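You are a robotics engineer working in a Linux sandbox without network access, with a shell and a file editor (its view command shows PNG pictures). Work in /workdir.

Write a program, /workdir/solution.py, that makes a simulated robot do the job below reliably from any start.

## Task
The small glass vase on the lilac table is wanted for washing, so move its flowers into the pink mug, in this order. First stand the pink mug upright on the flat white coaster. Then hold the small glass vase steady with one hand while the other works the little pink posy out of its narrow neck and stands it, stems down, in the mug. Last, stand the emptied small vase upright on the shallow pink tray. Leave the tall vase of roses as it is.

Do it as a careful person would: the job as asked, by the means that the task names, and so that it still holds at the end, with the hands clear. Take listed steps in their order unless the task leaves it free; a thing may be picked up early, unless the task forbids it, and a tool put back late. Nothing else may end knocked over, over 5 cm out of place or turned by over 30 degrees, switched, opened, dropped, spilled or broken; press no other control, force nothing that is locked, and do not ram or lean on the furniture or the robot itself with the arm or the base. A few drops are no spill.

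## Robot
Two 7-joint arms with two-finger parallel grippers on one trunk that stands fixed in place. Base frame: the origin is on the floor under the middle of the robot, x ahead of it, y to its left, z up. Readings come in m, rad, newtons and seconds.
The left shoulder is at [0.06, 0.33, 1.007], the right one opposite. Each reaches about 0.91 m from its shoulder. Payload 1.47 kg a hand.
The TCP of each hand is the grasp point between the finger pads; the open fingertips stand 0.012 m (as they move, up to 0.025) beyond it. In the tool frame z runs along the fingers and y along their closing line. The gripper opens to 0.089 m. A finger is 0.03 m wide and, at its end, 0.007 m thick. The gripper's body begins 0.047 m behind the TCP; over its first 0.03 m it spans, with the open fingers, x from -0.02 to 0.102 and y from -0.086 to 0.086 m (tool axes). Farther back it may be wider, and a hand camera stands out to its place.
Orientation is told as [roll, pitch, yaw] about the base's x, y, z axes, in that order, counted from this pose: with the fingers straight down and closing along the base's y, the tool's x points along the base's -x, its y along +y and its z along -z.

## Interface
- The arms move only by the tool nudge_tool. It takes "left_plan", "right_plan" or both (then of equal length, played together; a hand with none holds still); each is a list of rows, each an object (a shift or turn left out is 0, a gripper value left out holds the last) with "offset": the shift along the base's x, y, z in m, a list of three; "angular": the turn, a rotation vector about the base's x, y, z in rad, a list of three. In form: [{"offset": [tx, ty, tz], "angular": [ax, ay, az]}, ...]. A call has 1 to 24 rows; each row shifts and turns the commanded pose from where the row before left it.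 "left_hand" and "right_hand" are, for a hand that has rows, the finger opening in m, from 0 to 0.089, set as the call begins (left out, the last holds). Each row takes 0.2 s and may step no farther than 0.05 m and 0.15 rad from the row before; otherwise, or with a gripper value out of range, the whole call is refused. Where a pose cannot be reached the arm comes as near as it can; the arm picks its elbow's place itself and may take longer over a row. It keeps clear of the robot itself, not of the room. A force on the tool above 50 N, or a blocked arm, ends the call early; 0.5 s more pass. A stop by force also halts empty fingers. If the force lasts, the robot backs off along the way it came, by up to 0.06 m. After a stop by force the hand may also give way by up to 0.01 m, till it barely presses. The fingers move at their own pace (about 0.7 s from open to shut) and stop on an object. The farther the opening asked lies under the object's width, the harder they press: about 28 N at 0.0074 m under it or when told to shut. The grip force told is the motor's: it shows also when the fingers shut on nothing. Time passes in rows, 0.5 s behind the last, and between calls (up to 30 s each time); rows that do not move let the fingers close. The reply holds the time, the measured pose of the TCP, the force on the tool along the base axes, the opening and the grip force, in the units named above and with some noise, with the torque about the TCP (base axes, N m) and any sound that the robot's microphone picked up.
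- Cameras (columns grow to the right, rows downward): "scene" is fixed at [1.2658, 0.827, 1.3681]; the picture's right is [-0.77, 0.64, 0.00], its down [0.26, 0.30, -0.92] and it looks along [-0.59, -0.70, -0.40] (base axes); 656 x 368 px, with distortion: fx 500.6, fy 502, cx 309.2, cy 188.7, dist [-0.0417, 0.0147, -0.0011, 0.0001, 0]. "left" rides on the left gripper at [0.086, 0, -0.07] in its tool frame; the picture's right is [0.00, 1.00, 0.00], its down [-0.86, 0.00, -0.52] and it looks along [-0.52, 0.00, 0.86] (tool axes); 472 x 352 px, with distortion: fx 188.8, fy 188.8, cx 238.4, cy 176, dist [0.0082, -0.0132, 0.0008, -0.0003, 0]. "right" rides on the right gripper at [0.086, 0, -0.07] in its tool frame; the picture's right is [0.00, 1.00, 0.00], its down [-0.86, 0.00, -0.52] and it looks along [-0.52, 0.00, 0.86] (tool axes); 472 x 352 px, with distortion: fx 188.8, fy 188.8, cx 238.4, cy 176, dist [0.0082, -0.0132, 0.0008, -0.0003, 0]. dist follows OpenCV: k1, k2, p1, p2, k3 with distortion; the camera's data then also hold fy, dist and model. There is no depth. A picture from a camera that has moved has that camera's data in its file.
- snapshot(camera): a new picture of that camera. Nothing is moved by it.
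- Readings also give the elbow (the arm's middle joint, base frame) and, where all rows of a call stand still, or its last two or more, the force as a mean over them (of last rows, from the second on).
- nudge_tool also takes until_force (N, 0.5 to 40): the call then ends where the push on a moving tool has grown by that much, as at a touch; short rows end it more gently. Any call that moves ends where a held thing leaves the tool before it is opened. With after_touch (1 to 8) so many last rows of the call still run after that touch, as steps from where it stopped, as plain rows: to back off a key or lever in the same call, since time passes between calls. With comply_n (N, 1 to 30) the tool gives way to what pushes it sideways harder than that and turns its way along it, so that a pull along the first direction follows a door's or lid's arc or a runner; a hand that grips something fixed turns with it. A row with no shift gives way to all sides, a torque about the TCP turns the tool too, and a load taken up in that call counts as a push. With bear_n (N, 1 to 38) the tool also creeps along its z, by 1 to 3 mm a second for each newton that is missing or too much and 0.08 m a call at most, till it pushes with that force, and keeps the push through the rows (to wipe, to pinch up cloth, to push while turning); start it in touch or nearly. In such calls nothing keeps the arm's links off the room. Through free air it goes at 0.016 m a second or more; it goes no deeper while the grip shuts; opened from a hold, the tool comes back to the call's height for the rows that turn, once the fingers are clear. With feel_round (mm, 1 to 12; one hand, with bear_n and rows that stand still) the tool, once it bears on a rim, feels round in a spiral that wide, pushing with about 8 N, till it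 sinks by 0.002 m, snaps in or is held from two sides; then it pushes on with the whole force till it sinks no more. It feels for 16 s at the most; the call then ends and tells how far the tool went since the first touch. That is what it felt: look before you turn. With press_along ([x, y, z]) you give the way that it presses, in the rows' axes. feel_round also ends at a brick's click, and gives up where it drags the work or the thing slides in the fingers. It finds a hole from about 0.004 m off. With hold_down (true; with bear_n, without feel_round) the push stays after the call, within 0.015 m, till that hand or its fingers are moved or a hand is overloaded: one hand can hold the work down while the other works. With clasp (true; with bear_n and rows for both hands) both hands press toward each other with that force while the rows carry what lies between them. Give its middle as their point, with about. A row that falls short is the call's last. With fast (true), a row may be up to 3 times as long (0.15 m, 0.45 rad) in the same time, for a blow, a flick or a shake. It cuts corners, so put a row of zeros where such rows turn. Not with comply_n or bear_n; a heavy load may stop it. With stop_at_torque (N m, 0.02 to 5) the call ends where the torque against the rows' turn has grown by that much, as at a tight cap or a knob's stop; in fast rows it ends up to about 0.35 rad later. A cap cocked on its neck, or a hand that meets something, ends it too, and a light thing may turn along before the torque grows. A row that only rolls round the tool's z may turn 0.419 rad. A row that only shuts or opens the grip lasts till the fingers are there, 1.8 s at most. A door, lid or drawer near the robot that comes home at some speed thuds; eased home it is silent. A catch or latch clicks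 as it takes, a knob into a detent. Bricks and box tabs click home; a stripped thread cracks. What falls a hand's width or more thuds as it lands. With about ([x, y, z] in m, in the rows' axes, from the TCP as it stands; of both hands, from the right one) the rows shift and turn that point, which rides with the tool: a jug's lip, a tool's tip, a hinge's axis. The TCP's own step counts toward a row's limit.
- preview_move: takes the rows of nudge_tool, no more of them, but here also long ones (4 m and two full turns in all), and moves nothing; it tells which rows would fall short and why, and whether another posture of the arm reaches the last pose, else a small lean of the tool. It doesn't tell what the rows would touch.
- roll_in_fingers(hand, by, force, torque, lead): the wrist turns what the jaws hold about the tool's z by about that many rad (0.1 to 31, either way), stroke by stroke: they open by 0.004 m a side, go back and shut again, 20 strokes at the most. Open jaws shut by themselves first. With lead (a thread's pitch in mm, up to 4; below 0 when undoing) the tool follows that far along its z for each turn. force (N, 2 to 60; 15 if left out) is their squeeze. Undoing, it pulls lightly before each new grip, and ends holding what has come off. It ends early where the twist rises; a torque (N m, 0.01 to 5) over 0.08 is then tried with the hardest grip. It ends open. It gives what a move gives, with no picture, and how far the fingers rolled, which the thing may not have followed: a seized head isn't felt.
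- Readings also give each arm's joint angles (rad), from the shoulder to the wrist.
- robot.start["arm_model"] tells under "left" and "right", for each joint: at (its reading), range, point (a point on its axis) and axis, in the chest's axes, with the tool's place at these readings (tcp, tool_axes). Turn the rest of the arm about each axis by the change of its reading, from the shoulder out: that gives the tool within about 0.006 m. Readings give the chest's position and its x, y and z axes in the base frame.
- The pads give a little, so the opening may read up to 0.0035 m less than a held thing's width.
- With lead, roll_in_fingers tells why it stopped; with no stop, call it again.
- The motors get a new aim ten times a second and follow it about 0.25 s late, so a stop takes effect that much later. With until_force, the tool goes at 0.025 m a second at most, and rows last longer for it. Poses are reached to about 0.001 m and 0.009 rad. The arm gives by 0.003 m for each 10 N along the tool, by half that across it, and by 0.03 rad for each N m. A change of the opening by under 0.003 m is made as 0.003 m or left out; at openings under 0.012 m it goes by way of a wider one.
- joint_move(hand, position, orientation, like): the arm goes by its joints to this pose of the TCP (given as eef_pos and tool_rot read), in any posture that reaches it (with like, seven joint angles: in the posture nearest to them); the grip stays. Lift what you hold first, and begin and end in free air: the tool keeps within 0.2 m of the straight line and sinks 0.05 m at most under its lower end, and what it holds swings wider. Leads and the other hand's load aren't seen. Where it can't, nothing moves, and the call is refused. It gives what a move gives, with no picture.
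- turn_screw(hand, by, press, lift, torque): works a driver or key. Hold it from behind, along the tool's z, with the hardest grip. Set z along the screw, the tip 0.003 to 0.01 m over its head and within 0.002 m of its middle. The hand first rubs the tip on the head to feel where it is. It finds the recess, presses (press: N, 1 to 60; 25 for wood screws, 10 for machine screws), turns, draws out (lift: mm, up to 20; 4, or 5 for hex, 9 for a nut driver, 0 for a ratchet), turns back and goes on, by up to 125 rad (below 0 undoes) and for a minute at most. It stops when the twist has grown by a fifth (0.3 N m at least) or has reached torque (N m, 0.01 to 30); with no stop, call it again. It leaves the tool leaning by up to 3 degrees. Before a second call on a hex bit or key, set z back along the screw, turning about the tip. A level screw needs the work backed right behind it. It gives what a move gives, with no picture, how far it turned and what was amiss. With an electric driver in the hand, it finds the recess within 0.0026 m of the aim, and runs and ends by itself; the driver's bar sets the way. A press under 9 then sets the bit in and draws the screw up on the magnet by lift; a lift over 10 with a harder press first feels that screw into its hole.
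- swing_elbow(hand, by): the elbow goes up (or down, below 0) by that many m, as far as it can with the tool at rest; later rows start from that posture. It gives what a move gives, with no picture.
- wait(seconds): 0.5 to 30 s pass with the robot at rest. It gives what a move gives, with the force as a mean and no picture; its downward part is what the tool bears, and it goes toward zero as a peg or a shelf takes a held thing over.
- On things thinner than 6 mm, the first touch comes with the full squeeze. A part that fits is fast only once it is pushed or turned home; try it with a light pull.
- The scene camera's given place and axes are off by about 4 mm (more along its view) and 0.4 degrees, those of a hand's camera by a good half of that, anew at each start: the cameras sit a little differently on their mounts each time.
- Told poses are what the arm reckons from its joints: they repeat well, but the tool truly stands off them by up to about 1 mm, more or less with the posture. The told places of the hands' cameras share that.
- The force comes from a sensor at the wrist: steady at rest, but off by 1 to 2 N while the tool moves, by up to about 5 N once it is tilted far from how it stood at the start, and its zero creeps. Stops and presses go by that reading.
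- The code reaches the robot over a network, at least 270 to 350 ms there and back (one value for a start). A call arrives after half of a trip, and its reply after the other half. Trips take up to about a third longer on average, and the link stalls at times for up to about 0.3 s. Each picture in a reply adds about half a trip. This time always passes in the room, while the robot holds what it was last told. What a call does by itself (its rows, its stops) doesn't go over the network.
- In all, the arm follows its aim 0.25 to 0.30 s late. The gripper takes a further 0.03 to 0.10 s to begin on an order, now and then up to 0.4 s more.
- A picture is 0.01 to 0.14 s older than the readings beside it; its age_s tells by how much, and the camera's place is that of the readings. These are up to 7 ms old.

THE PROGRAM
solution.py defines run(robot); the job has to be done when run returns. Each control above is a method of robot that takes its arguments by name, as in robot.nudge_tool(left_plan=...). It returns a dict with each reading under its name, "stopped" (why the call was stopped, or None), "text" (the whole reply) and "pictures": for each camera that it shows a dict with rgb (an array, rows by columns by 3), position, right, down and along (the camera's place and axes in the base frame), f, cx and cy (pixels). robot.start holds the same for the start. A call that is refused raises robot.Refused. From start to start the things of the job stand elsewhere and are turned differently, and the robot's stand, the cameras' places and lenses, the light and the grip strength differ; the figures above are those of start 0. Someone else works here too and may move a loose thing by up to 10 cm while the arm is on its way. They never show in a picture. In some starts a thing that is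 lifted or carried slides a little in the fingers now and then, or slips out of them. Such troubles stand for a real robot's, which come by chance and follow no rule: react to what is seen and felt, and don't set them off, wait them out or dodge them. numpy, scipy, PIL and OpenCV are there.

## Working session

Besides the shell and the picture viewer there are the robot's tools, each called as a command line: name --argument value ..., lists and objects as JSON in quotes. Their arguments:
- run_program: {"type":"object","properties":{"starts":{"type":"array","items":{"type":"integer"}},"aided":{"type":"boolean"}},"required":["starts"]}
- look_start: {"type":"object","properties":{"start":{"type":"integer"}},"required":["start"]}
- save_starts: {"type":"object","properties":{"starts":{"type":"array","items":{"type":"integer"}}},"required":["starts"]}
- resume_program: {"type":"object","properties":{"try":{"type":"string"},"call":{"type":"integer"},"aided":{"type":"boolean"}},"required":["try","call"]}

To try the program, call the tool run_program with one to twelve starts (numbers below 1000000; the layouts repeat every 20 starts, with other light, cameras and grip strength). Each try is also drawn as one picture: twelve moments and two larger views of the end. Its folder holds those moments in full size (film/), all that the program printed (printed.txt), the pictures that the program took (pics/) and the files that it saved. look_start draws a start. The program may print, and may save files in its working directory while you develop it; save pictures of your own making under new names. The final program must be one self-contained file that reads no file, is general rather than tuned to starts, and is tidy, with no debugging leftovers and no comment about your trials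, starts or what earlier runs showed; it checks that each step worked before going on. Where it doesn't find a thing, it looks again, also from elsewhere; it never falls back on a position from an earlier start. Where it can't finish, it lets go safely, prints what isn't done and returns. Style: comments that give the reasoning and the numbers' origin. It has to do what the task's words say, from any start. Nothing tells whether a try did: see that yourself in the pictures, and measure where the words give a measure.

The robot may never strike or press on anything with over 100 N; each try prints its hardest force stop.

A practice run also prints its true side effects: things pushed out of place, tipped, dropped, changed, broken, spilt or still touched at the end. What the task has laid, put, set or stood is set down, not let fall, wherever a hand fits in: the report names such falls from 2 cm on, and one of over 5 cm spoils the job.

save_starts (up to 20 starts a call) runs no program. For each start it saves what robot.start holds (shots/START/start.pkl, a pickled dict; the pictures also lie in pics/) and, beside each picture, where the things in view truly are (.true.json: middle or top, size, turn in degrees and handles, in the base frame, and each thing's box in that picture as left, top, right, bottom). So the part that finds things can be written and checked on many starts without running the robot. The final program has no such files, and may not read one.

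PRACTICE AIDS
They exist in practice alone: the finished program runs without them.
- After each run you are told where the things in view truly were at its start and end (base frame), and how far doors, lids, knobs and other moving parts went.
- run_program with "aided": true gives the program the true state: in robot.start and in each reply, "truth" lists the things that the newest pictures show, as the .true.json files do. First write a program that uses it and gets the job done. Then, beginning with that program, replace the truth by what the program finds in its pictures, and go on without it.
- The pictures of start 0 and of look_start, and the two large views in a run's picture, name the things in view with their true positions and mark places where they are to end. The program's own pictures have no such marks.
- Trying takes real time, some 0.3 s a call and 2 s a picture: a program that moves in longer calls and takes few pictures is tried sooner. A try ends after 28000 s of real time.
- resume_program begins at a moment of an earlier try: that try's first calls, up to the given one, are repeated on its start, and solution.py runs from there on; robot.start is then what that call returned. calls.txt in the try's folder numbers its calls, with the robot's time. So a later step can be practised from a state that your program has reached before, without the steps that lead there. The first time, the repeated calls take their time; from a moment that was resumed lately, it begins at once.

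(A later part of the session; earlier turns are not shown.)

```bash
cd /workdir; grep "## X" runs/030_*/log.txt; for r in runs/030_*; do echo $r; tail -n 6 $r/log.txt; done
```

```text
runs/030_start44/log.txt:## X A want(-10, 4) got[-9  3] F-1.8 dz0.0 | move[2 2] off[-9  4] at[ 777 -105]
runs/030_start44/log.txt:## X B want(-10, 4) got[-10   5] F1.9 dz-0.4 | move[2 2] off[-11   5] at[ 774 -100]
runs/030_start44/log.txt:## X A want(-10, 0) got[-8  0] F0.3 dz0.0 | move[ 1 -1] off[-9 -1] at[774 -99]
runs/030_start44/log.txt:## X A want(-7, 0) got[-6  2] F-0.8 dz0.0 | move[2 2] off[-6  2] at[774 -91]
runs/030_start44/log.txt:## X B want(-7, 0) got[-6 -2] F0.3 dz-0.6 | move[ 5 -5] off[-7 -1] at[781 -91]
runs/030_start44/log.txt:## X A want(-10, -4) got[-9 -6] F-1.2 dz0.0 | move[ 4 -2] off[-10  -5] at[788 -89]
runs/030_start44/log.txt:## X A want(-7, 4) got[-7  2] F-0.7 dz0.0 | move[3 3] off[-8  4] at[789 -82]
runs/030_start44/log.txt:## X B want(-13, 0) got[-13   0] F1.6 dz-0.1 | move[0 4] off[-13   0] at[786 -78]
runs/030_start44/log.txt:## X A want(-7, -4) got[-7 -4] F1.0 dz0.0 | move[ 2 -3] off[-7 -4] at[793 -79]
runs/030_start44/log.txt:## X B want(-4, 0) got[-4  2] F0.9 dz-0.3 | move[2 2] off[-3  1] at[792 -74]
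runs/030_start44/log.txt:## X A want(-4, 0) got[-5  0] F-1.4 dz0.0 | move[5 3] off[-5  1] at[794 -66]
runs/030_start44/log.txt:## X B want(-10, 0) got[-11   0] F1.1 dz-0.3 | move[0 0] off[-11   0] at[795 -65]
runs/030_start44/log.txt:## X B want(-7, 4) got[-7  3] F3.0 dz-0.1 | move[1 3] off[-7  3] at[793 -58]
runs/030_start44/log.txt:## X A want(-13, 0) got[-13  -1] F0.0 dz0.0 | move[1 0] off[-14  -2] at[794 -56]
runs/030_start44/log.txt:## X B want(-10, -4) got[-12  -3] F1.3 dz-0.5 | move[2 2] off[-12  -3] at[795 -55]
runs/030_start44/log.txt:## X B want(-7, -4) got[-8 -4] F2.8 dz-0.2 | move[ 3 -2] off[-7 -4] at[803 -56]
runs/030_start49/log.txt:## X A want(-10, -4) got[-10  -2] F-1.4 dz0.0 | move[ 3 -1] off[-11  -2] at[813 -72]
runs/030_start49/log.txt:## X B want(-10, 4) got[-10   4] F2.3 dz-0.3 | move[1 9] off[-10   4] at[816 -61]
runs/030_start49/log.txt:## X B want(-7, -4) got[-8 -6] F4.1 dz-0.2 | move[ 0 -2] off[-8 -5] at[817 -67]
runs/030_start49/log.txt:## X B want(-13, 0) got[-14   1] F1.8 dz-0.5 | move[-1  2] off[-14   1] at[816 -64]
runs/030_start49/log.txt:## X B want(-7, 0) got[-7  0] F0.5 dz-0.5 | move[1 3] off[-8 -1] at[817 -58]
runs/030_start49/log.txt:## X B want(-10, 0) got[-10   0] F1.7 dz-0.3 | move[-1  1] off[-10   0] at[817 -53]
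runs/030_start49/log.txt:## X A want(-7, -4) got[-7 -3] F-0.1 dz0.0 | move[ 1 -2] off[-7 -4] at[820 -58]
runs/030_start49/log.txt:## X B want(-10, -4) got[-12  -5] F0.7 dz-0.3 | move[-2  1] off[-12  -4] at[818 -56]
runs/030_start49/log.txt:## X A want(-13, 0) got[-12   0] F-1.3 dz0.0 | move[0 0] off[-12   0] at[817 -56]
runs/030_start49/log.txt:## X A want(-10, 4) got[-10   4] F-1.6 dz0.0 | move[2 1] off[-10   4] at[819 -56]
runs/030_start49/log.txt:## X A want(-4, 0) got[-3  0] F-1.3 dz0.0 | move[9 4] off[-3  0] at[829 -51]
runs/030_start49/log.txt:## X B want(-4, 0) got[-5 -1] F0.8 dz-0.1 | move[ 3 -1] off[-4  0] at[834 -56]
runs/030_start49/log.txt:## X A want(-10, 0) got[-10  -1] F-0.4 dz0.0 | move[2 6] off[-9  0] at[837 -49]
runs/030_start49/log.txt:## X B want(-7, 4) got[-8  4] F1.2 dz-0.2 | move[ 6 12] off[-8  4] at[844 -32]
runs/030_start51/log.txt:## X A want(-7, 4) got[-5  4] F0.5 dz0.0 | move[2 2] off[-6  4] at[ 885 -109]
runs/030_start51/log.txt:## X A want(-10, 0) got[-10   0] F-1.6 dz0.0 | move[3 3] off[-10   0] at[ 888 -107]
runs/030_start51/log.txt:## X B want(-7, -4) got[-8 -4] F1.3 dz0.1 | move[ 3 -1] off[-7 -6] at[ 896 -104]
runs/030_start51/log.txt:## X A want(-4, 0) got[-5  0] F-0.5 dz0.0 | move[ 8 -1] off[-4 -1] at[904 -97]
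runs/030_start51/log.txt:## X A want(-13, 0) got[-12   0] F-0.8 dz0.0 | move[1 4] off[-12   1] at[907 -92]
runs/030_start51/log.txt:## X B want(-13, 0) got[-14  -2] F2.3 dz-0.2 | move[-1  2] off[-13  -1] at[904 -90]
runs/030_start51/log.txt:## X A want(-10, 4) got[-9  4] F-0.3 dz0.0 | move[1 2] off[-10   4] at[902 -84]
runs/030_start51/log.txt:## X B want(-10, 4) got[-9  4] F1.5 dz-0.6 | move[1 1] off[-9  5] at[900 -80]
runs/030_start51/log.txt:## X A want(-7, 0) got[-6 -1] F-0.8 dz0.0 | move[ 1 -1] off[-5 -1] at[901 -78]
runs/030_start51/log.txt:## X B want(-10, -4) got[-9 -2] F2.9 dz-0.1 | move[0 0] off[-9 -2] at[904 -79]
runs/030_start51/log.txt:## X A want(-7, -4) got[-8 -4] F-0.3 dz0.0 | move[ 7 -2] off[-8 -5] at[915 -78]
runs/030_start51/log.txt:## X B want(-7, 4) got[-7  3] F1.4 dz-1.1 | move[3 3] off[-7  4] at[918 -74]
runs/030_start51/log.txt:## X B want(-7, 0) got[-10  -1] F1.1 dz-0.2 | move[3 4] off[-10  -1] at[918 -66]
runs/030_start51/log.txt:## X A want(-10, -4) got[-12  -3] F3.2 dz0.0 | move[0 0] off[-12  -3] at[919 -66]
runs/030_start51/log.txt:## X B want(-10, 0) got[-10   0] F0.6 dz-0.5 | move[ 2 -8] off[-10   1] at[924 -68]
runs/030_start55/log.txt:## X B want(-7, -4) got[-7 -4] F1.5 dz-0.6 | move[ 2 -4] off[-7 -3] at[ 846 -115]
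runs/030_start55/log.txt:## X B want(-13, 0) got[-14  -1] F1.5 dz-0.2 | move[-2 -2] off[-14  -1] at[ 845 -118]
runs/030_start55/log.txt:## X B want(-10, 0) got[-10   0] F3.4 dz0.0 | move[0 4] off[-10   0] at[ 843 -111]
runs/030_start55/log.txt:## X B want(-10, 4) got[-11   4] F0.9 dz-0.7 | move[0 0] off[-11   4] at[ 844 -110]
runs/030_start55/log.txt:## X A want(-13, 0) got[-13  -1] F-1.2 dz0.0 | move[3 4] off[-13  -1] at[ 846 -104]
runs/030_start55/log.txt:## X B want(-4, 0) got[-6  1] F1.3 dz-0.5 | move[0 0] off[-6  1] at[ 847 -102]
runs/030_start55/log.txt:## X A want(-7, -4) got[-6 -4] F0.3 dz0.0 | move[0 0] off[-6 -4] at[ 850 -106]
runs/030_start55/log.txt:## X B want(-10, -4) got[-10  -6] F0.6 dz-0.3 | move[2 0] off[-10  -5] at[ 853 -104]
runs/030_start55/log.txt:## X A want(-10, 0) got[-10   0] F-0.7 dz0.0 | move[1 4] off[-10   0] at[855 -96]
runs/030_start55/log.txt:## X A want(-10, -4) got[-11  -4] F-0.7 dz0.0 | move[5 2] off[-11  -4] at[859 -90]
runs/030_start55/log.txt:## X B want(-7, 4) got[-7  3] F1.3 dz-0.7 | move[2 6] off[-7  3] at[862 -80]
runs/030_start55/log.txt:## X A want(-7, 0) got[-7 -1] F-1.5 dz0.0 | move[ 3 -1] off[-7 -1] at[868 -81]
runs/030_start55/log.txt:## X A want(-7, 4) got[-7  3] F-1.2 dz0.0 | move[3 5] off[-8  3] at[869 -71]
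runs/030_start55/log.txt:## X B want(-7, 0) got[-7 -2] F1.6 dz-0.7 | move[ 6 -2] off[-6 -1] at[876 -70]
runs/030_start55/log.txt:## X A want(-10, 4) got[-8  3] F-0.7 dz0.0 | move[6 6] off[-8  4] at[879 -59]
runs/030_start44
217 347s cycle r (790 -64 844 y37 p55) o78 F[0, 0, 3]
218 350s cycle/fingers r (790 -64 844 y37 p55) o89 F[0, 0, 0] coa[798 -56 763] y83 t0
   snap  mug[810 -52 812] y38 t0
   snap  mug[815 -52 813] y37 t0 coa[803 -56 763] y82 t0
## X B want(-7, -4) got[-8 -4] F2.8 dz-0.2 | move[ 3 -2] off[-7 -4] at[803 -56]
END coaster drift 60 mug-coa 8 posy tilt 2 posy-mug 215 vase-tray 136 vase tilt 2
runs/030_start49
    ~~~~~~~~~~~~~~~~~~^^^^^^^^^^^^^^^^^^^^^^^^^^^^^^
  File "solution.py", line 608, in check_arrival
    raise Trouble(f"the {side} hand did not get where it was sent ({stopped or 'out of reach'})")
<run_path>.Trouble: the right hand did not get where it was sent (out of reach)
## CRASH
END coaster drift 52 mug-coa 9 posy tilt 0 posy-mug 117 vase-tray 201 vase tilt 0
runs/030_start51
    ~~~~~~~~~~~~~~~~~~^^^^^^^^^^^^^^^^^^^^^^^^^^^^^^
  File "solution.py", line 608, in check_arrival
    raise Trouble(f"the {side} hand did not get where it was sent ({stopped or 'out of reach'})")
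<run_path>.Trouble: the right hand did not get where it was sent (out of reach)
## CRASH
END coaster drift 60 mug-coa 10 posy tilt 0 posy-mug 259 vase-tray 170 vase tilt 0
runs/030_start55
    ~~~~~~~~~~~~~~~~~~^^^^^^^^^^^^^^^^^^^^^^^^^^^^^^
  File "solution.py", line 608, in check_arrival
    raise Trouble(f"the {side} hand did not get where it was sent ({stopped or 'out of reach'})")
<run_path>.Trouble: the right hand did not get where it was sent (out of reach)
## CRASH
END coaster drift 64 mug-coa 9 posy tilt 2 posy-mug 210 vase-tray 136 vase tilt 2
```

```bash
cd /workdir/dev; wc src/*; cat src/x_exp.py
```

```text
   76   731  4250 src/a_head.py
  205  1403  9982 src/b_geom.py
  239  1644 12846 src/c_plan.py
  130   666  6288 src/d_arms.py
  321  2326 18155 src/e_eyes.py
   21    56  1161 src/e_stub.py
  362  1994 18167 src/f_job.py
   35    74  2118 src/x_exp.py
   87   321  4874 src/y_log.py
 1476  9215 77841 total

LIMIT=420
def truth_now(A,side):
    A.call('snapshot',camera=side);return true_things(TH)
def cycle(job,side,yaw,pitch,off,manner,first=False):
    A=job.arms
    if not first:
        T=truth_now(A,side);grip=grip_pose('mug',np.r_[T['mug'][:2],TABLE+.004,0],yaw,pitch)
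        A.move(side,[grip],CAREFUL,None);A.fingers(side,0.07)
        A.send(side,subdivided([A.pose(side),shifted(A.pose(side),up=.007)],0.005))
    T=truth_now(A,side);h=T['mug'][3];R=np.array([[np.cos(h),-np.sin(h)],[np.sin(h),np.cos(h)]])
    d=T['coaster'][:2]+R@np.array(off)/1000-T['mug'][:2]
    p=A.pose(side);p[:2]+=d;zrel=TABLE+.004+GRIP['mug'][0]
    A.send(side,subdivided([A.pose(side),p],CAREFUL))
    p[2]=zrel-.004;A.lower_until_touch(side,p);z0=A.pose(side)[2]
    if manner!='A':
        A.send(side,[shifted(A.pose(side),up={'B':-.002,'C':-.004}[manner])]*3)
    F=A.readings[side+'_force'][2];z1=A.pose(side)[2]
    A.fingers(side,OPEN);F-=A.readings[side+'_force'][2]
    T0=truth_now(A,side);A.call('wait',seconds=5.0);T1=truth_now(A,side)
    o=lambda T:np.round(R.T@(T['mug']-T['coaster'])[:2]*1000).astype(int)
    note('## X %s want%s got%s F%.1f dz%.1f | move%s off%s at%s'%(manner,off,o(T0),F,1000*(z1-z0),np.round(R.T@(T1['coaster']-T0['coaster'])[:2]*1000).astype(int),o(T1),np.round(1000*T1['coaster'][:2]).astype(int)))
def _run(robot):
    job=Job(robot);A=job.arms;job.made_room=True;job.survey()
    th=job.things
    job.put_vase_aside(s for s in free_spots(th,None) if apart(s,th['coaster'])>0.24)
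    for k in range(4):
        try:
            job.survey();side,way=job.find_way('mug',mug_moves,on_coaster(job.things))
            grip=job.take(side,'mug',way[0]);job.carry(side,[shifted(grip,up=.038),*way[2:-1]],STEADY);break
        except Trouble as t:note('##',t);job.withdraw()
    yaw,pitch=way[-1][3:]
    plan=[(o,m) for o in[(-7,0),(-10,0),(-13,0),(-4,0),(-10,4),(-10,-4),(-7,4),(-7,-4)] for m in 'AB']
    rng=np.random.default_rng(int(robot.start['pictures']['scene']['rgb'].sum()));rng.shuffle(plan:=np.array(plan,object))
    for i,(o,m) in enumerate(plan):cycle(job,side,yaw,pitch,o,m,i==0)
```

```bash
cd /workdir/dev; cat src/a_head.py src/b_geom.py src/c_plan.py
```

```text
"""Move the posy from the small glass vase into the pink mug, and the vase onto the tray.

1. The right hand stands the mug on the coaster, its handle facing away from the hand.
2. The left hand holds the vase on the table; the right hand takes the stems between the
   vase's lip and the flower heads, draws them out and stands them in the mug.
3. The left hand stands the empty vase on the tray.

Both hands need a clear, level run-up to the vase.  Where there is none, or where the flowers
are in the mug's way, the vase is first carried a little aside.

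Every step is a loop of look, plan, act and look again, so a thing that somebody has moved or
that has slipped from the fingers is simply found anew.

A hand's pose is [x, y, z, yaw, pitch]: its fingers point along yaw, dip by pitch and close
level, and its camera is on top.  A thing's place is [x, y, z, turn].  Units: m, rad, N.
"""
from contextlib import suppress
from itertools import chain, product

import cv2
import numpy as np
from scipy.spatial.transform import Rotation

deg = np.radians

# Sizes, measured in camera pictures rectified to scale.
TABLE = 0.761                        # top of the runner; the bare table is 1 mm lower
MUG_RADIUS, MUG_HEIGHT = 0.039, 0.095
HANDLE_REACH = 0.077                 # from the mug's axis
COASTER_HALF, COASTER_HEIGHT = 0.0475, 0.004
TRAY_HALF, TRAY_HEIGHT, TRAY_FLOOR = (0.070, 0.055), 0.015, 0.003
VASE_RADIUS, VASE_HEIGHT = 0.029, 0.068
HEADS_RADIUS, HEADS_HALF_HEIGHT = 0.055, 0.028
HEADS_ABOVE_FOOT = 0.114             # middle of the flower heads over the foot of the vase
POSY_LEAN = 0.028                    # the heads' shift when the posy leans its 20 degrees

# The robot, from its description and its arm model.
OPEN = 0.089
FINGER_HALF_WIDTH = 0.015
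SHOULDER = {"left": np.array([0.06, 0.33, 1.007]), "right": np.array([0.06, -0.33, 1.007])}
UPPER_ARM, FOREARM = 0.2976, 0.3511
WRIST_BEHIND, WRIST_ASIDE = 0.247, 0.076     # the wrist's centre, from the TCP
INWARD = {"left": -1, "right": 1}            # the sign of a yaw toward the robot's middle
OTHER = {"left": "right", "right": "left"}

# At rest the hands wait high up at their own sides, where each camera sees the whole work area.
HOME = {side: np.array([0.43, -0.27 * s, 1.04, deg(32) * s, deg(36)]) for side, s in INWARD.items()}
# Other places to look from: down onto the table's middle, from its sides, and out to its sides.
LOOKOUTS = [{side: np.array([x, -y * s, 1.05, deg(yaw) * s, deg(pitch)]) for side, s in INWARD.items()}
            for x, y, yaw, pitch in ((0.6, 0.15, 20, 65), (0.58, 0.38, 60, 45), (0.47, 0.3, 0, 55))]
HOME_POSTURE = [-0.1, -0.4, 0.2, 2.3, 0.7, 0.7, -0.9]    # elbow up, wrist in mid-range
FLY = 1.0        # at this height the lowest part of a hand is 4 cm above the flowers
RUN_UP = 0.085   # a grip is approached along the fingers from here, just clear of the thing

# Grips: the TCP's height over the thing's foot, and how far it stops short of the thing's axis.
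GRIP = {
    "mug": (MUG_HEIGHT - 0.014, 0.003),    # from above, with just the pads under the rim
    "wall": (0.06, 0.008),                 # the mug from the side, under its flowers
    "vase": (0.045, 0.012),                # as low as the box under the gripper allows
    # The finger's lower edge just over the vase's lip, and the fingers' ends beyond the stems.
    "stems": (VASE_HEIGHT + FINGER_HALF_WIDTH + 0.002, -0.015)}
THING = {"mug": "mug", "wall": "mug", "vase": "vase", "stems": "vase"}    # what each grip is aimed at
WIDTH = {"mug": 2 * MUG_RADIUS, "wall": 2 * MUG_RADIUS, "vase": 2 * VASE_RADIUS}
# An empty thing is lifted a centimetre higher than it can slide in the fingers.  If it slips, it
# leaves them, which stops the arm at once, and is not dragged into other things unnoticed.  With
# flowers in it, it could topple in that fall, so it stays low and goes around everything.
LIFT = {"mug": 0.038, "vase": 0.036, "with posy": 0.015}
HOLD_PITCH = deg(7)
STEMS_OPENING = 0.062    # lets in the fan of stems, yet passes under most of the heads
HANDS_APART = deg(104)   # from this angle on the two grippers' knuckles miss each other


class Trouble(Exception):
    """Something did not go as planned; the step starts over with a new look."""


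# ---------------------------------------------------------------------------------------------
# Geometry: the arms as balls, the things as rounded upright prisms
# ---------------------------------------------------------------------------------------------

def unit(v):
    return v / np.maximum(np.linalg.norm(v, axis=-1, keepdims=True), 1e-9)


def dot(a, b):
    return np.sum(a * b, axis=-1, keepdims=True)


def wrap(angle):
    return (angle + np.pi) % (2 * np.pi) - np.pi


def stack(*parts):
    return np.stack(np.broadcast_arrays(*parts), axis=-1).astype(float)


def apart(a, b):
    """Level distance between places."""
    return np.hypot(a[..., 0] - b[..., 0], a[..., 1] - b[..., 1])


def axes(pose):
    """The tool's x (camera side), y (closing line) and z (fingers) as rows."""
    cy, sy = np.cos(pose[..., 3]), np.sin(pose[..., 3])
    cp, sp = np.cos(pose[..., 4]), np.sin(pose[..., 4])
    return np.stack([stack(cy * sp, sy * sp, cp), stack(sy, -cy, 0), stack(cy * cp, sy * cp, -sp)], -2)


def shifted(pose, ahead=0.0, up=0.0, right=0.0):
    """The pose moved level along its yaw, straight up, and along its closing line."""
    c, s = np.cos(pose[..., 3]), np.sin(pose[..., 3])
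    return pose + stack(ahead * c + right * s, ahead * s - right * c, up, 0, 0)


def aloft(pose):
    """The pose raised clear of the flowers.  A level hand hangs lower under its TCP than a steep one."""
    height = FLY - 0.04 * np.minimum(1, pose[..., 4] / deg(45))
    return shifted(pose, up=np.maximum(0, height - pose[..., 2]))


def run_up(name, grip):
    """The two poses by which a hand comes to its grip, and leaves it again."""
    if THING[name] == "mug":     # along the fingers
        return [shifted(grip, ahead=-d * np.cos(grip[..., 4]), up=d * np.sin(grip[..., 4])) for d in (RUN_UP, 0.04)]
    if name == "vase":           # with the box under the gripper above the tray's rim, then straight down
        return [shifted(grip, ahead=-RUN_UP + 0.005, up=0.025), shifted(grip, up=0.018)]
    return [shifted(grip, ahead=-RUN_UP - 0.01, up=-0.003), shifted(grip, up=-0.003)]    # low, under the heads


def grip_pose(name, place, yaw, pitch):
    height, short = GRIP[name]
    return shifted(stack(place[..., 0], place[..., 1], place[..., 2] + height, yaw, pitch), ahead=-short)


def bearing(side, place):
    """The direction from an arm's shoulder to a place."""
    return np.arctan2(place[..., 1] - SHOULDER[side][1], place[..., 0] - SHOULDER[side][0])


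def between(waypoints, n):
    """n poses along each straight leg; the leg's steps become the first axis."""
    return np.concatenate([np.linspace(a, b, n) for a, b in zip(waypoints, waypoints[1:])])


def hand_balls(opening):
    """[x, y, z, radius] in the tool's frame, traced from pictures of the gripper."""
    tip = 0.012 + 0.0125 * (1 - (opening / OPEN) ** 3)       # the fingers swing forward as they shut
    half = [(x, opening / 2 + 0.006, tip - back, 0.007)       # finger
            for x in (-0.009, 0.009) for back in (0.006, 0.02, 0.035)]
    half += [(0, opening / 2 + 0.022, tip - 0.056, 0.014),    # finger's pivot
             (0, 0.056 + 0.2 * opening, -0.062, 0.013),       # knuckle
             (0, 0.034, -0.068, 0.022), (0, 0.012, -0.07, 0.024),                  # palm
             (0, 0.022, -0.1, 0.033), (0, 0.012, -0.135, 0.039),                   # body
             (-0.051, 0.014, -0.084, 0.004), (-0.051, 0.014, -0.111, 0.004)]       # box underneath
    middle = [(0.092, 0, -0.079, 0.018), (0.06, 0, -0.103, 0.01), (-0.038, 0, -0.097, 0.017),
              (0, 0, -0.18, 0.041), (0, 0, -0.215, 0.041), (0, 0, -0.25, 0.043)]   # camera, wrist
    return np.array(half + [(x, -y, z, r) for x, y, z, r in half] + middle)


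def spare_reach(side, pose):
    """How much farther the wrist could go from the shoulder, at best."""
    fingers = axes(pose)[..., 2, :]
    flange = pose[..., :3] - WRIST_BEHIND * fingers - SHOULDER[side]
    along = dot(flange, fingers)
    across = np.linalg.norm(flange - along * fingers, axis=-1)
    return UPPER_ARM + FOREARM - np.hypot(along[..., 0], across - WRIST_ASIDE)


def elbow_and_wrist(side, pose):
    """Where an elbow-up arm has them.  The wrist stands off the tool's axis on the side that the
    forearm comes from, so the two are found by iteration."""
    shoulder, fingers = SHOULDER[side], axes(pose)[..., 2, :]
    flange = pose[..., :3] - WRIST_BEHIND * fingers
    wrist = flange
    for _ in range(5):
        span = np.clip(np.linalg.norm(wrist - shoulder, axis=-1, keepdims=True), 0.1, UPPER_ARM + FOREARM)
        line = unit(wrist - shoulder)
        out = (UPPER_ARM ** 2 - FOREARM ** 2 + span ** 2) / (2 * span)
        rise = np.sqrt(np.maximum(UPPER_ARM ** 2 - out ** 2, 0))
        elbow = shoulder + out * line + rise * unit([0, 0, 1] - line[..., 2:] * line)
        forearm = unit(wrist - elbow) - [0, 0, 0.2]          # its roll axis dips by 12 degrees more
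        wrist = (wrist + flange - WRIST_ASIDE * unit(forearm - dot(forearm, fingers) * fingers)) / 2
    return elbow, wrist


def with_radius(points, radius):
    return np.concatenate([points, np.broadcast_to(np.reshape(radius, (-1, 1)), points.shape[:-1] + (1,))], -1)


def arm_balls(side, pose, opening):
    """[x, y, z, radius] of the hand, the wrist and the forearm, in the base frame."""
    hand = hand_balls(opening)
    elbow, wrist = elbow_and_wrist(side, pose)
    forearm = np.stack([wrist + t * (elbow - wrist) for t in np.linspace(0, 1, 6)], -2)
    return np.concatenate([with_radius(pose[..., None, :3] + hand[:, :3] @ axes(pose), hand[:, 3]),
                           with_radius(forearm, 0.058)], -2)


def rings(*levels):
    """Small balls that outline a round thing; each level is (radius, height)."""
    turns = np.linspace(0, 2 * np.pi, 12, endpoint=False)
    return np.concatenate([stack((r - 0.004) * np.cos(turns), (r - 0.004) * np.sin(turns), z, 0.004)
                           for r, z in levels])


def outline(name, with_posy=False):
    """Balls of a thing that is carried, in its own frame (origin at its foot, handle along x)."""
    if name == "mug":
        handle = [(0.058, 0, 0.08, 0.007), (0.07, 0, 0.055, 0.007), (0.058, 0, 0.03, 0.007)]
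        return np.concatenate([rings(*[(MUG_RADIUS, z) for z in (0.004, 0.035, 0.065, 0.091)]), handle])
    heads = [(HEADS_RADIUS + POSY_LEAN, 0.085), (HEADS_RADIUS + POSY_LEAN, 0.12)] if with_posy else []
    return rings((VASE_RADIUS, 0.004), (VASE_RADIUS, 0.035), (VASE_RADIUS, 0.064), *heads)


def posy_holder(things):
    """The name of what the flowers stand in, or None."""
    name = min(("vase", "mug"), key=lambda name: apart(things["heads"], things[name]))
    standing = things["heads"][2] > TABLE + MUG_HEIGHT
    return name if standing and apart(things["heads"], things[name]) < HEADS_RADIUS else None


def placed(balls, place):
    """Balls given in a thing's own frame, brought to the base frame."""
    c, s = np.cos(place[..., 3:4]), np.sin(place[..., 3:4])
    x, y, z, r = balls.T
    return stack(place[..., 0:1] + c * x - s * y, place[..., 1:2] + s * x + c * y, place[..., 2:3] + z, r)


def carried(name, pose, turn=0.0):
    """The place of a thing in the hand; turn is its direction relative to the hand's yaw."""
    height, short = GRIP[name]
    centre = shifted(pose, ahead=short, up=-height)
    return stack(centre[..., 0], centre[..., 1], centre[..., 2], pose[..., 3] + turn)


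def solids(things, without=()):
    """Each thing as prisms (x, y, turn, half length, half width, rounding, bottom, top)."""
    found = {}
    for name, (x, y, z, turn) in things.items():
        if name == "mug":
            middle, half = (HANDLE_REACH + MUG_RADIUS) / 2, (HANDLE_REACH - MUG_RADIUS) / 2
            found["mug"] = (x, y, 0, 0, 0, MUG_RADIUS, z, z + MUG_HEIGHT)
            found["handle"] = (x + middle * np.cos(turn), y + middle * np.sin(turn), turn,
                               half - 0.007, 0, 0.007, z + 0.02, z + MUG_HEIGHT - 0.008)
        elif name == "coaster":
            found[name] = (x, y, turn, COASTER_HALF, COASTER_HALF, 0, z, z + COASTER_HEIGHT)
        elif name == "tray":
            found[name] = (x, y, turn, *TRAY_HALF, 0, z, z + TRAY_HEIGHT)
        elif name == "vase":
            found[name] = (x, y, 0, 0, 0, VASE_RADIUS, z, z + VASE_HEIGHT)
        elif name == "heads":
            found[name] = (x, y, 0, 0, 0, HEADS_RADIUS, z - HEADS_HALF_HEIGHT, z + HEADS_HALF_HEIGHT)
    return {name: prism for name, prism in found.items() if name not in without}


def gap(balls, prisms, other_balls=None):
    """The least distance from a set of balls to the things and to another set of balls.

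    The grips' heights already keep the hands off the table, and the coaster is little more than
    table.  A millimetre is safe there, so these gaps count five-fold."""
    x, y, z, r = np.moveaxis(balls, -1, 0)
    least = 5 * (z - r - TABLE + 0.001) + 0.005
    for name, (px, py, turn, half_x, half_y, rounding, bottom, top) in prisms.items():
        c, s = np.cos(turn), np.sin(turn)
        out_x = np.abs(c * (x - px) + s * (y - py)) - half_x
        out_y = np.abs(c * (y - py) - s * (x - px)) - half_y
        level = np.maximum(np.hypot(np.maximum(out_x, 0), np.maximum(out_y, 0)) - rounding, 0)
        upward = np.maximum(np.maximum(bottom - z, z - top), 0) * (2 if name == "tray" else 1)
        if name == "coaster":
            least = np.minimum(least, np.hypot(level, 5 * np.maximum(z - r - top, 0)))
        else:
            least = np.minimum(least, np.hypot(level, upward) - r)
    least = least.min(-1)
    if other_balls is not None:
        squared = (dot(balls[..., :3], balls[..., :3]) + dot(other_balls[:, :3], other_balls[:, :3]).T
                   - 2 * balls[..., :3] @ other_balls[:, :3].T)
        distance = np.sqrt(np.maximum(squared, 0)) - balls[..., 3:] - other_balls[:, 3]
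        least = np.minimum(least, distance.min((-1, -2)))
    return least


# ---------------------------------------------------------------------------------------------
# Planning
# ---------------------------------------------------------------------------------------------

TIGHT = 0.008    # the least gap accepted: about twice the cameras' error
ROOMY = 0.025    # a wider gap than this is no better
BLOCKED = -1.0
HANDLE_ASIDE = deg(54)   # up to this far off the fingers' direction the mug's handle misses them by 2 cm


def surroundings(things, name):
    """The solids of all that does not belong to the mug, or to the vase."""
    own = [name] + ["handle"] * (name == "mug") + ["heads"] * ("heads" in things and posy_holder(things) == name)
    return solids(things, without=own)


def room_at(side, name, grips, opening, prisms, other_balls=None):
    """The gap around a hand that comes down from above and runs up to these grips."""
    before, near = run_up(name, grips)
    poses = np.concatenate([np.linspace(aloft(before), before, 4)[:-1], np.linspace(before, near, 4), [grips]])
    room = gap(arm_balls(side, poses, opening), prisms, other_balls).min(0)
    return np.where(spare_reach(side, poses).min(0) > 0.001, np.minimum(room, ROOMY), BLOCKED)


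def awkwardness(side, grips):
    """A cost for the wrist.  A level hand in line with its arm is at the limit of two wrist joints,
    so a yaw some 30 degrees inward of the arm is best; a stretched arm has no play left."""
    inward = INWARD[side] * (grips[..., 3] - bearing(side, grips))
    return (0.3 * np.abs(inward - deg(30)) + 0.3 * (inward < deg(12))
            + np.maximum(0, 1 - spare_reach(side, grips) / 0.03))


def cost_of(side, grips, room):
    return np.where(room >= TIGHT, awkwardness(side, grips) + 2 * (1 - room / ROOMY), np.inf)


def swept_by(side, way, turn):
    """The balls that the arm and the mug pass through on this way, up to the flowers' height."""
    poses = between(whole_route("mug", way)[1:-1], 5)
    balls = np.concatenate([arm_balls(side, poses, OPEN), load_of("mug", turn)(poses)], -2).reshape(-1, 4)
    return balls[balls[:, 2] - balls[:, 3] < FLY - 0.06]


def whole_route(name, way):
    """A way from grip to release, with the hand's coming and going."""
    before, after = run_up(name, way[0])[0], run_up(name, way[-1])[0]
    return [aloft(before), before, *way, after, aloft(after)]


def cheapest_first(cost, most):
    """The indices of the possible choices in an array of costs."""
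    order = np.argsort(cost, axis=None)[:most]
    return [np.unravel_index(i, cost.shape) for i in order if np.isfinite(cost.flat[i])]


def level_yaws(side, place):
    """Yaws for a nearly level hand: inward of the arm, since the wrist cannot swing through that line."""
    return bearing(side, place)[..., None] + INWARD[side] * deg(np.arange(4, 75, 5))


def carry_path(side, start, end, opening, load, prisms, other_balls):
    """Waypoints from start to end that keep the arm and its load clear: straight if that is roomy,
    else by the best single corner.  load gives the load's balls at the hand's poses."""
    def room(waypoints):
        poses = between(waypoints, 10)
        balls = np.concatenate([arm_balls(side, poses, opening), load(poses)], -2)
        gaps = np.where(spare_reach(side, poses) > 0.001, gap(balls, prisms, other_balls), BLOCKED)
        return np.minimum(gaps.min(0), ROOMY)

    straight = room([start, end])
    if straight >= min(0.015, room([start, start]), room([end, end])) - 0.001 and straight >= TIGHT / 2:
        return [start, end]
    x, y, yaw = np.meshgrid(np.arange(0.5, 0.9, 0.055), np.arange(-0.27, 0.33, 0.055),
                            np.linspace(start[3], end[3], 3))
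    corners = stack(x, y, max(start[2], end[2]), yaw, start[4]).reshape(-1, 5)
    rooms = room([np.broadcast_to(start, corners.shape), corners, np.broadcast_to(end, corners.shape)])
    length = apart(corners, start) + apart(corners, end)
    best = np.argmin(np.where(rooms >= TIGHT / 2, length - 10 * rooms, np.inf))
    if rooms[best] >= max(TIGHT / 2, straight + 0.002):
        return [start, corners[best], end]
    return [start, end] if straight >= TIGHT / 2 else None


def load_of(name, turn=0.0, with_posy=False):
    """With the posy in it, the vase is reckoned to have slid down to 3 mm over the table."""
    sag = with_posy * (LIFT["with posy"] - 0.003)
    return lambda poses: placed(outline(name, with_posy), carried(name, shifted(poses, up=-sag), turn))


def low_carry(side, grip, release, name, load, lift, prisms, other_balls):
    """The whole way from a grip, or from above it if the thing is in the air, to the release; or None."""
    height = TABLE + GRIP[name][0] + lift
    path = carry_path(side, shifted(grip, up=height - grip[2]), shifted(release, up=height - release[2]),
                      WIDTH[name], load, prisms, other_balls)
    return path and [grip, *path, release]


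def handle_off_line(place, handle):
    """How far a mug's handle is from pointing away from the right hand when that comes level."""
    return np.abs(wrap(handle - bearing("right", place) - deg(20)))


def mug_moves(side, things, goal, other_balls, grip=None):
    """Ways to stand the mug at goal, the best first; from the given grip, if it is held already.

    The pitch stays the same all the way, which keeps the mug upright.  The handle has to lie
    ahead of the fingers, and to end pointing away from the right arm, so that those fingers can
    later pass down beside the mug."""
    mug = things["mug"]
    around = surroundings(things, "mug")
    if grip is None:
        pitch = deg(np.arange(30, 76, 5))[:, None]
        grips = grip_pose("mug", mug, bearing(side, mug) + INWARD[side] * deg(np.arange(-100, 141, 10)), pitch)
        aside = np.abs(wrap(mug[3] - grips[..., 3]))
        take = (cost_of(side, grips, room_at(side, "mug", grips, OPEN, around, other_balls))
                + np.where(aside < HANDLE_ASIDE, 0.5 * aside, np.inf) + np.abs(pitch - deg(55)))
    else:
        pitch, grips, take = grip[4].reshape(1, 1), grip.reshape(1, 1, 5), np.zeros((1, 1))
    turn = wrap(mug[3] - grips[..., 3])
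    releases = grip_pose("mug", goal, bearing(side, goal) + INWARD[side] * deg(np.arange(-70, 81, 10)), pitch)
    put = cost_of(side, releases, room_at(side, "mug", releases, OPEN, around, other_balls))
    handle = releases[:, None, :, 3] + turn[:, :, None]
    off_line = handle_off_line(goal, handle)
    standing = placed(outline("mug"), stack(goal[0], goal[1], goal[2] + 0.005, handle))
    fits = gap(standing, solids(things, without=("mug", "handle", "coaster"))) >= TIGHT
    cost = take[:, :, None] + put[:, None, :] + np.where(fits & (off_line < HANDLE_ASIDE), 0.6 * off_line, np.inf)
    for p, i, j in cheapest_first(cost, 12):
        way = low_carry(side, grips[p, i], releases[p, j], "mug", load_of("mug", turn[p, i]), LIFT["mug"],
                        around, other_balls)
        if way:
            yield way


def vase_moves(side, things, goal, other_balls, grip=None):
    """Ways to stand the vase at goal, the best first; from the given grip, if it is held already."""
    with_posy = posy_holder(things) == "vase"
    around = surroundings(things, "vase")
    if grip is None:
        # A steeper hand gets its box over the tray; at 20 degrees its palm is just under the heads.
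        pitch = np.array([[HOLD_PITCH], [deg(14)]])
        grips = grip_pose("vase", things["vase"], level_yaws(side, things["vase"]), pitch)
        take = cost_of(side, grips, room_at(side, "vase", grips, OPEN, around, other_balls)) + 4 * pitch
    else:
        pitch, grips, take = grip[4].reshape(1, 1), grip.reshape(1, 1, 5), np.zeros((1, 1))
    releases = grip_pose("vase", goal, level_yaws(side, goal), pitch)
    put = cost_of(side, releases, room_at(side, "vase", releases, OPEN, around, other_balls))
    for p, i, j in cheapest_first(take[:, :, None] + put[:, None, :], 4):
        way = low_carry(side, grips[p, i], releases[p, j], "vase", load_of("vase", with_posy=with_posy),
                        LIFT["with posy" if with_posy else "vase"], around, other_balls)
        if way:
            yield way


def wall_moves(side, things, goal, other_balls, grip=None):
    """Ways to shift the mug straight to goal while the posy stands in it, the best first."""
    mug, around = things["mug"], surroundings(things, "mug")
    grips = grip_pose("wall", mug, level_yaws(side, mug), 0.0) if grip is None else grip[None]
    releases = grip_pose("wall", goal, grips[:, 3], 0.0)
    aside = np.abs(wrap(mug[3] - grips[:, 3]))
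    room = np.minimum(*(room_at(side, "wall", poses, OPEN, around, other_balls) for poses in (grips, releases)))
    for (i,) in cheapest_first(cost_of(side, grips, room) + np.where(aside < 1.3 * HANDLE_ASIDE, aside, np.inf), 4):
        height = TABLE + GRIP["wall"][0] + LIFT["with posy"]
        yield [grips[i], shifted(grips[i], up=height - grips[i, 2]),
               shifted(releases[i], up=height - releases[i, 2]), releases[i]]


def two_hand_costs(things, spots):
    """For the vase at each spot: the left hand's grips on it, the right hand's grips on the stems,
    and the cost of every pair of them."""
    around = solids(things, without=("vase", "heads"))
    holds = grip_pose("vase", spots[:, None], level_yaws("left", spots), HOLD_PITCH)
    pinches = grip_pose("stems", spots[:, None], level_yaws("right", spots), 0.0)
    left = cost_of("left", holds, room_at("left", "vase", holds, OPEN, around))
    right = cost_of("right", pinches, room_at("right", "stems", pinches, STEMS_OPENING, around))
    angle = pinches[:, None, :, 3] - holds[:, :, None, 3]
    crowding = np.where(angle >= HANDS_APART, 2 * np.maximum(0, HANDS_APART + deg(10) - angle), np.inf)
    return holds, pinches, left[:, :, None] + right[:, None, :] + crowding


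# In the right hand the stems lie this far ahead of the TCP and end this far below it.
STEMS_AHEAD, STEMS_BELOW = 0.008, 0.078
# The open fingers go down this far beside the mug, to get out from under the flower heads.
DUCK = 0.028


def posy_load(poses):
    centre = shifted(poses, ahead=STEMS_AHEAD)
    balls = rings((0.02, 0.004 - STEMS_BELOW), (0.015, -0.04), (HEADS_RADIUS, 0.015), (HEADS_RADIUS, 0.045))
    return placed(balls, centre[..., :4])


def posy_moves(things, start, left_balls):
    """Ways for the right hand from start to the pose where it lets the posy go, the best first."""
    mug = things["mug"]
    rim = mug[2] + MUG_HEIGHT
    yaws = bearing("right", mug) + deg(np.arange(4, 75, 5))
    releases = shifted(stack(mug[0], mug[1], rim + FINGER_HALF_WIDTH + 0.002, yaws, 0), ahead=-STEMS_AHEAD)
    room = room_at("right", "stems", shifted(releases, up=-DUCK), OPEN, solids(things, without=("mug", "heads")), left_balls)
    cost = cost_of("right", shifted(releases, up=-DUCK), room)
    height = rim + STEMS_BELOW + 0.018
    raised = shifted(start, up=max(0, height - start[2]))
    for (i,) in cheapest_first(cost, 4):
        path = carry_path("right", raised, shifted(releases[i], up=height - releases[i, 2]), 0.03, posy_load,
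                          solids(things, without=("heads",)), left_balls)
        if path:
            yield [start, *path, releases[i]]


def pulled_out(pinch):
    """The right hand's pose once the stems' ends are a finger's breadth over the vase's lip."""
    return shifted(pinch, ahead=-0.02, up=0.078, right=0.004)


def two_hand_plans(things, spot):
    """Pairs of the left hand's hold and the right hand's pinch for the vase at spot, from which the
    posy can go on to the mug, the best first."""
    holds, pinches, cost = two_hand_costs(things, spot[None])
    for _, i, j in cheapest_first(cost, 4):
        hold, pinch = holds[0, i], pinches[0, j]
        way = next(posy_moves({**things, "vase": spot}, pulled_out(pinch), arm_balls("left", hold, WIDTH["vase"])), None)
        if way:
            yield hold, pinch, way


def free_spots(things, later, keep_clear=None, within=1.0):
    """Spots for the vase, the best first: on the open table, out of the balls in keep_clear, near to
    where it stands and, unless later is None, with room for both hands once the things stand so."""
    x, y = np.meshgrid(np.arange(0.56, 0.85, 0.025), np.arange(-0.2, 0.31, 0.025))
    spots = stack(x, y, TABLE, 0).reshape(-1, 4)
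    standing = placed(outline("vase", with_posy=True), spots + [0, 0, 0.003, 0])
    room = gap(standing, solids(things, without=("vase", "heads")), keep_clear)
    spots = spots[(room >= ROOMY * 0.9) & (apart(spots, things["coaster"]) > 0.11) & (apart(spots, things["vase"]) < within)]
    cost = 3 * apart(spots, things["vase"])
    if later and len(spots):
        cost += two_hand_costs(later, spots)[2].min((1, 2))
    for (i,) in cheapest_first(cost, 40):
        if not later or any(two_hand_plans(later, spots[i])):
            yield spots[i]
```

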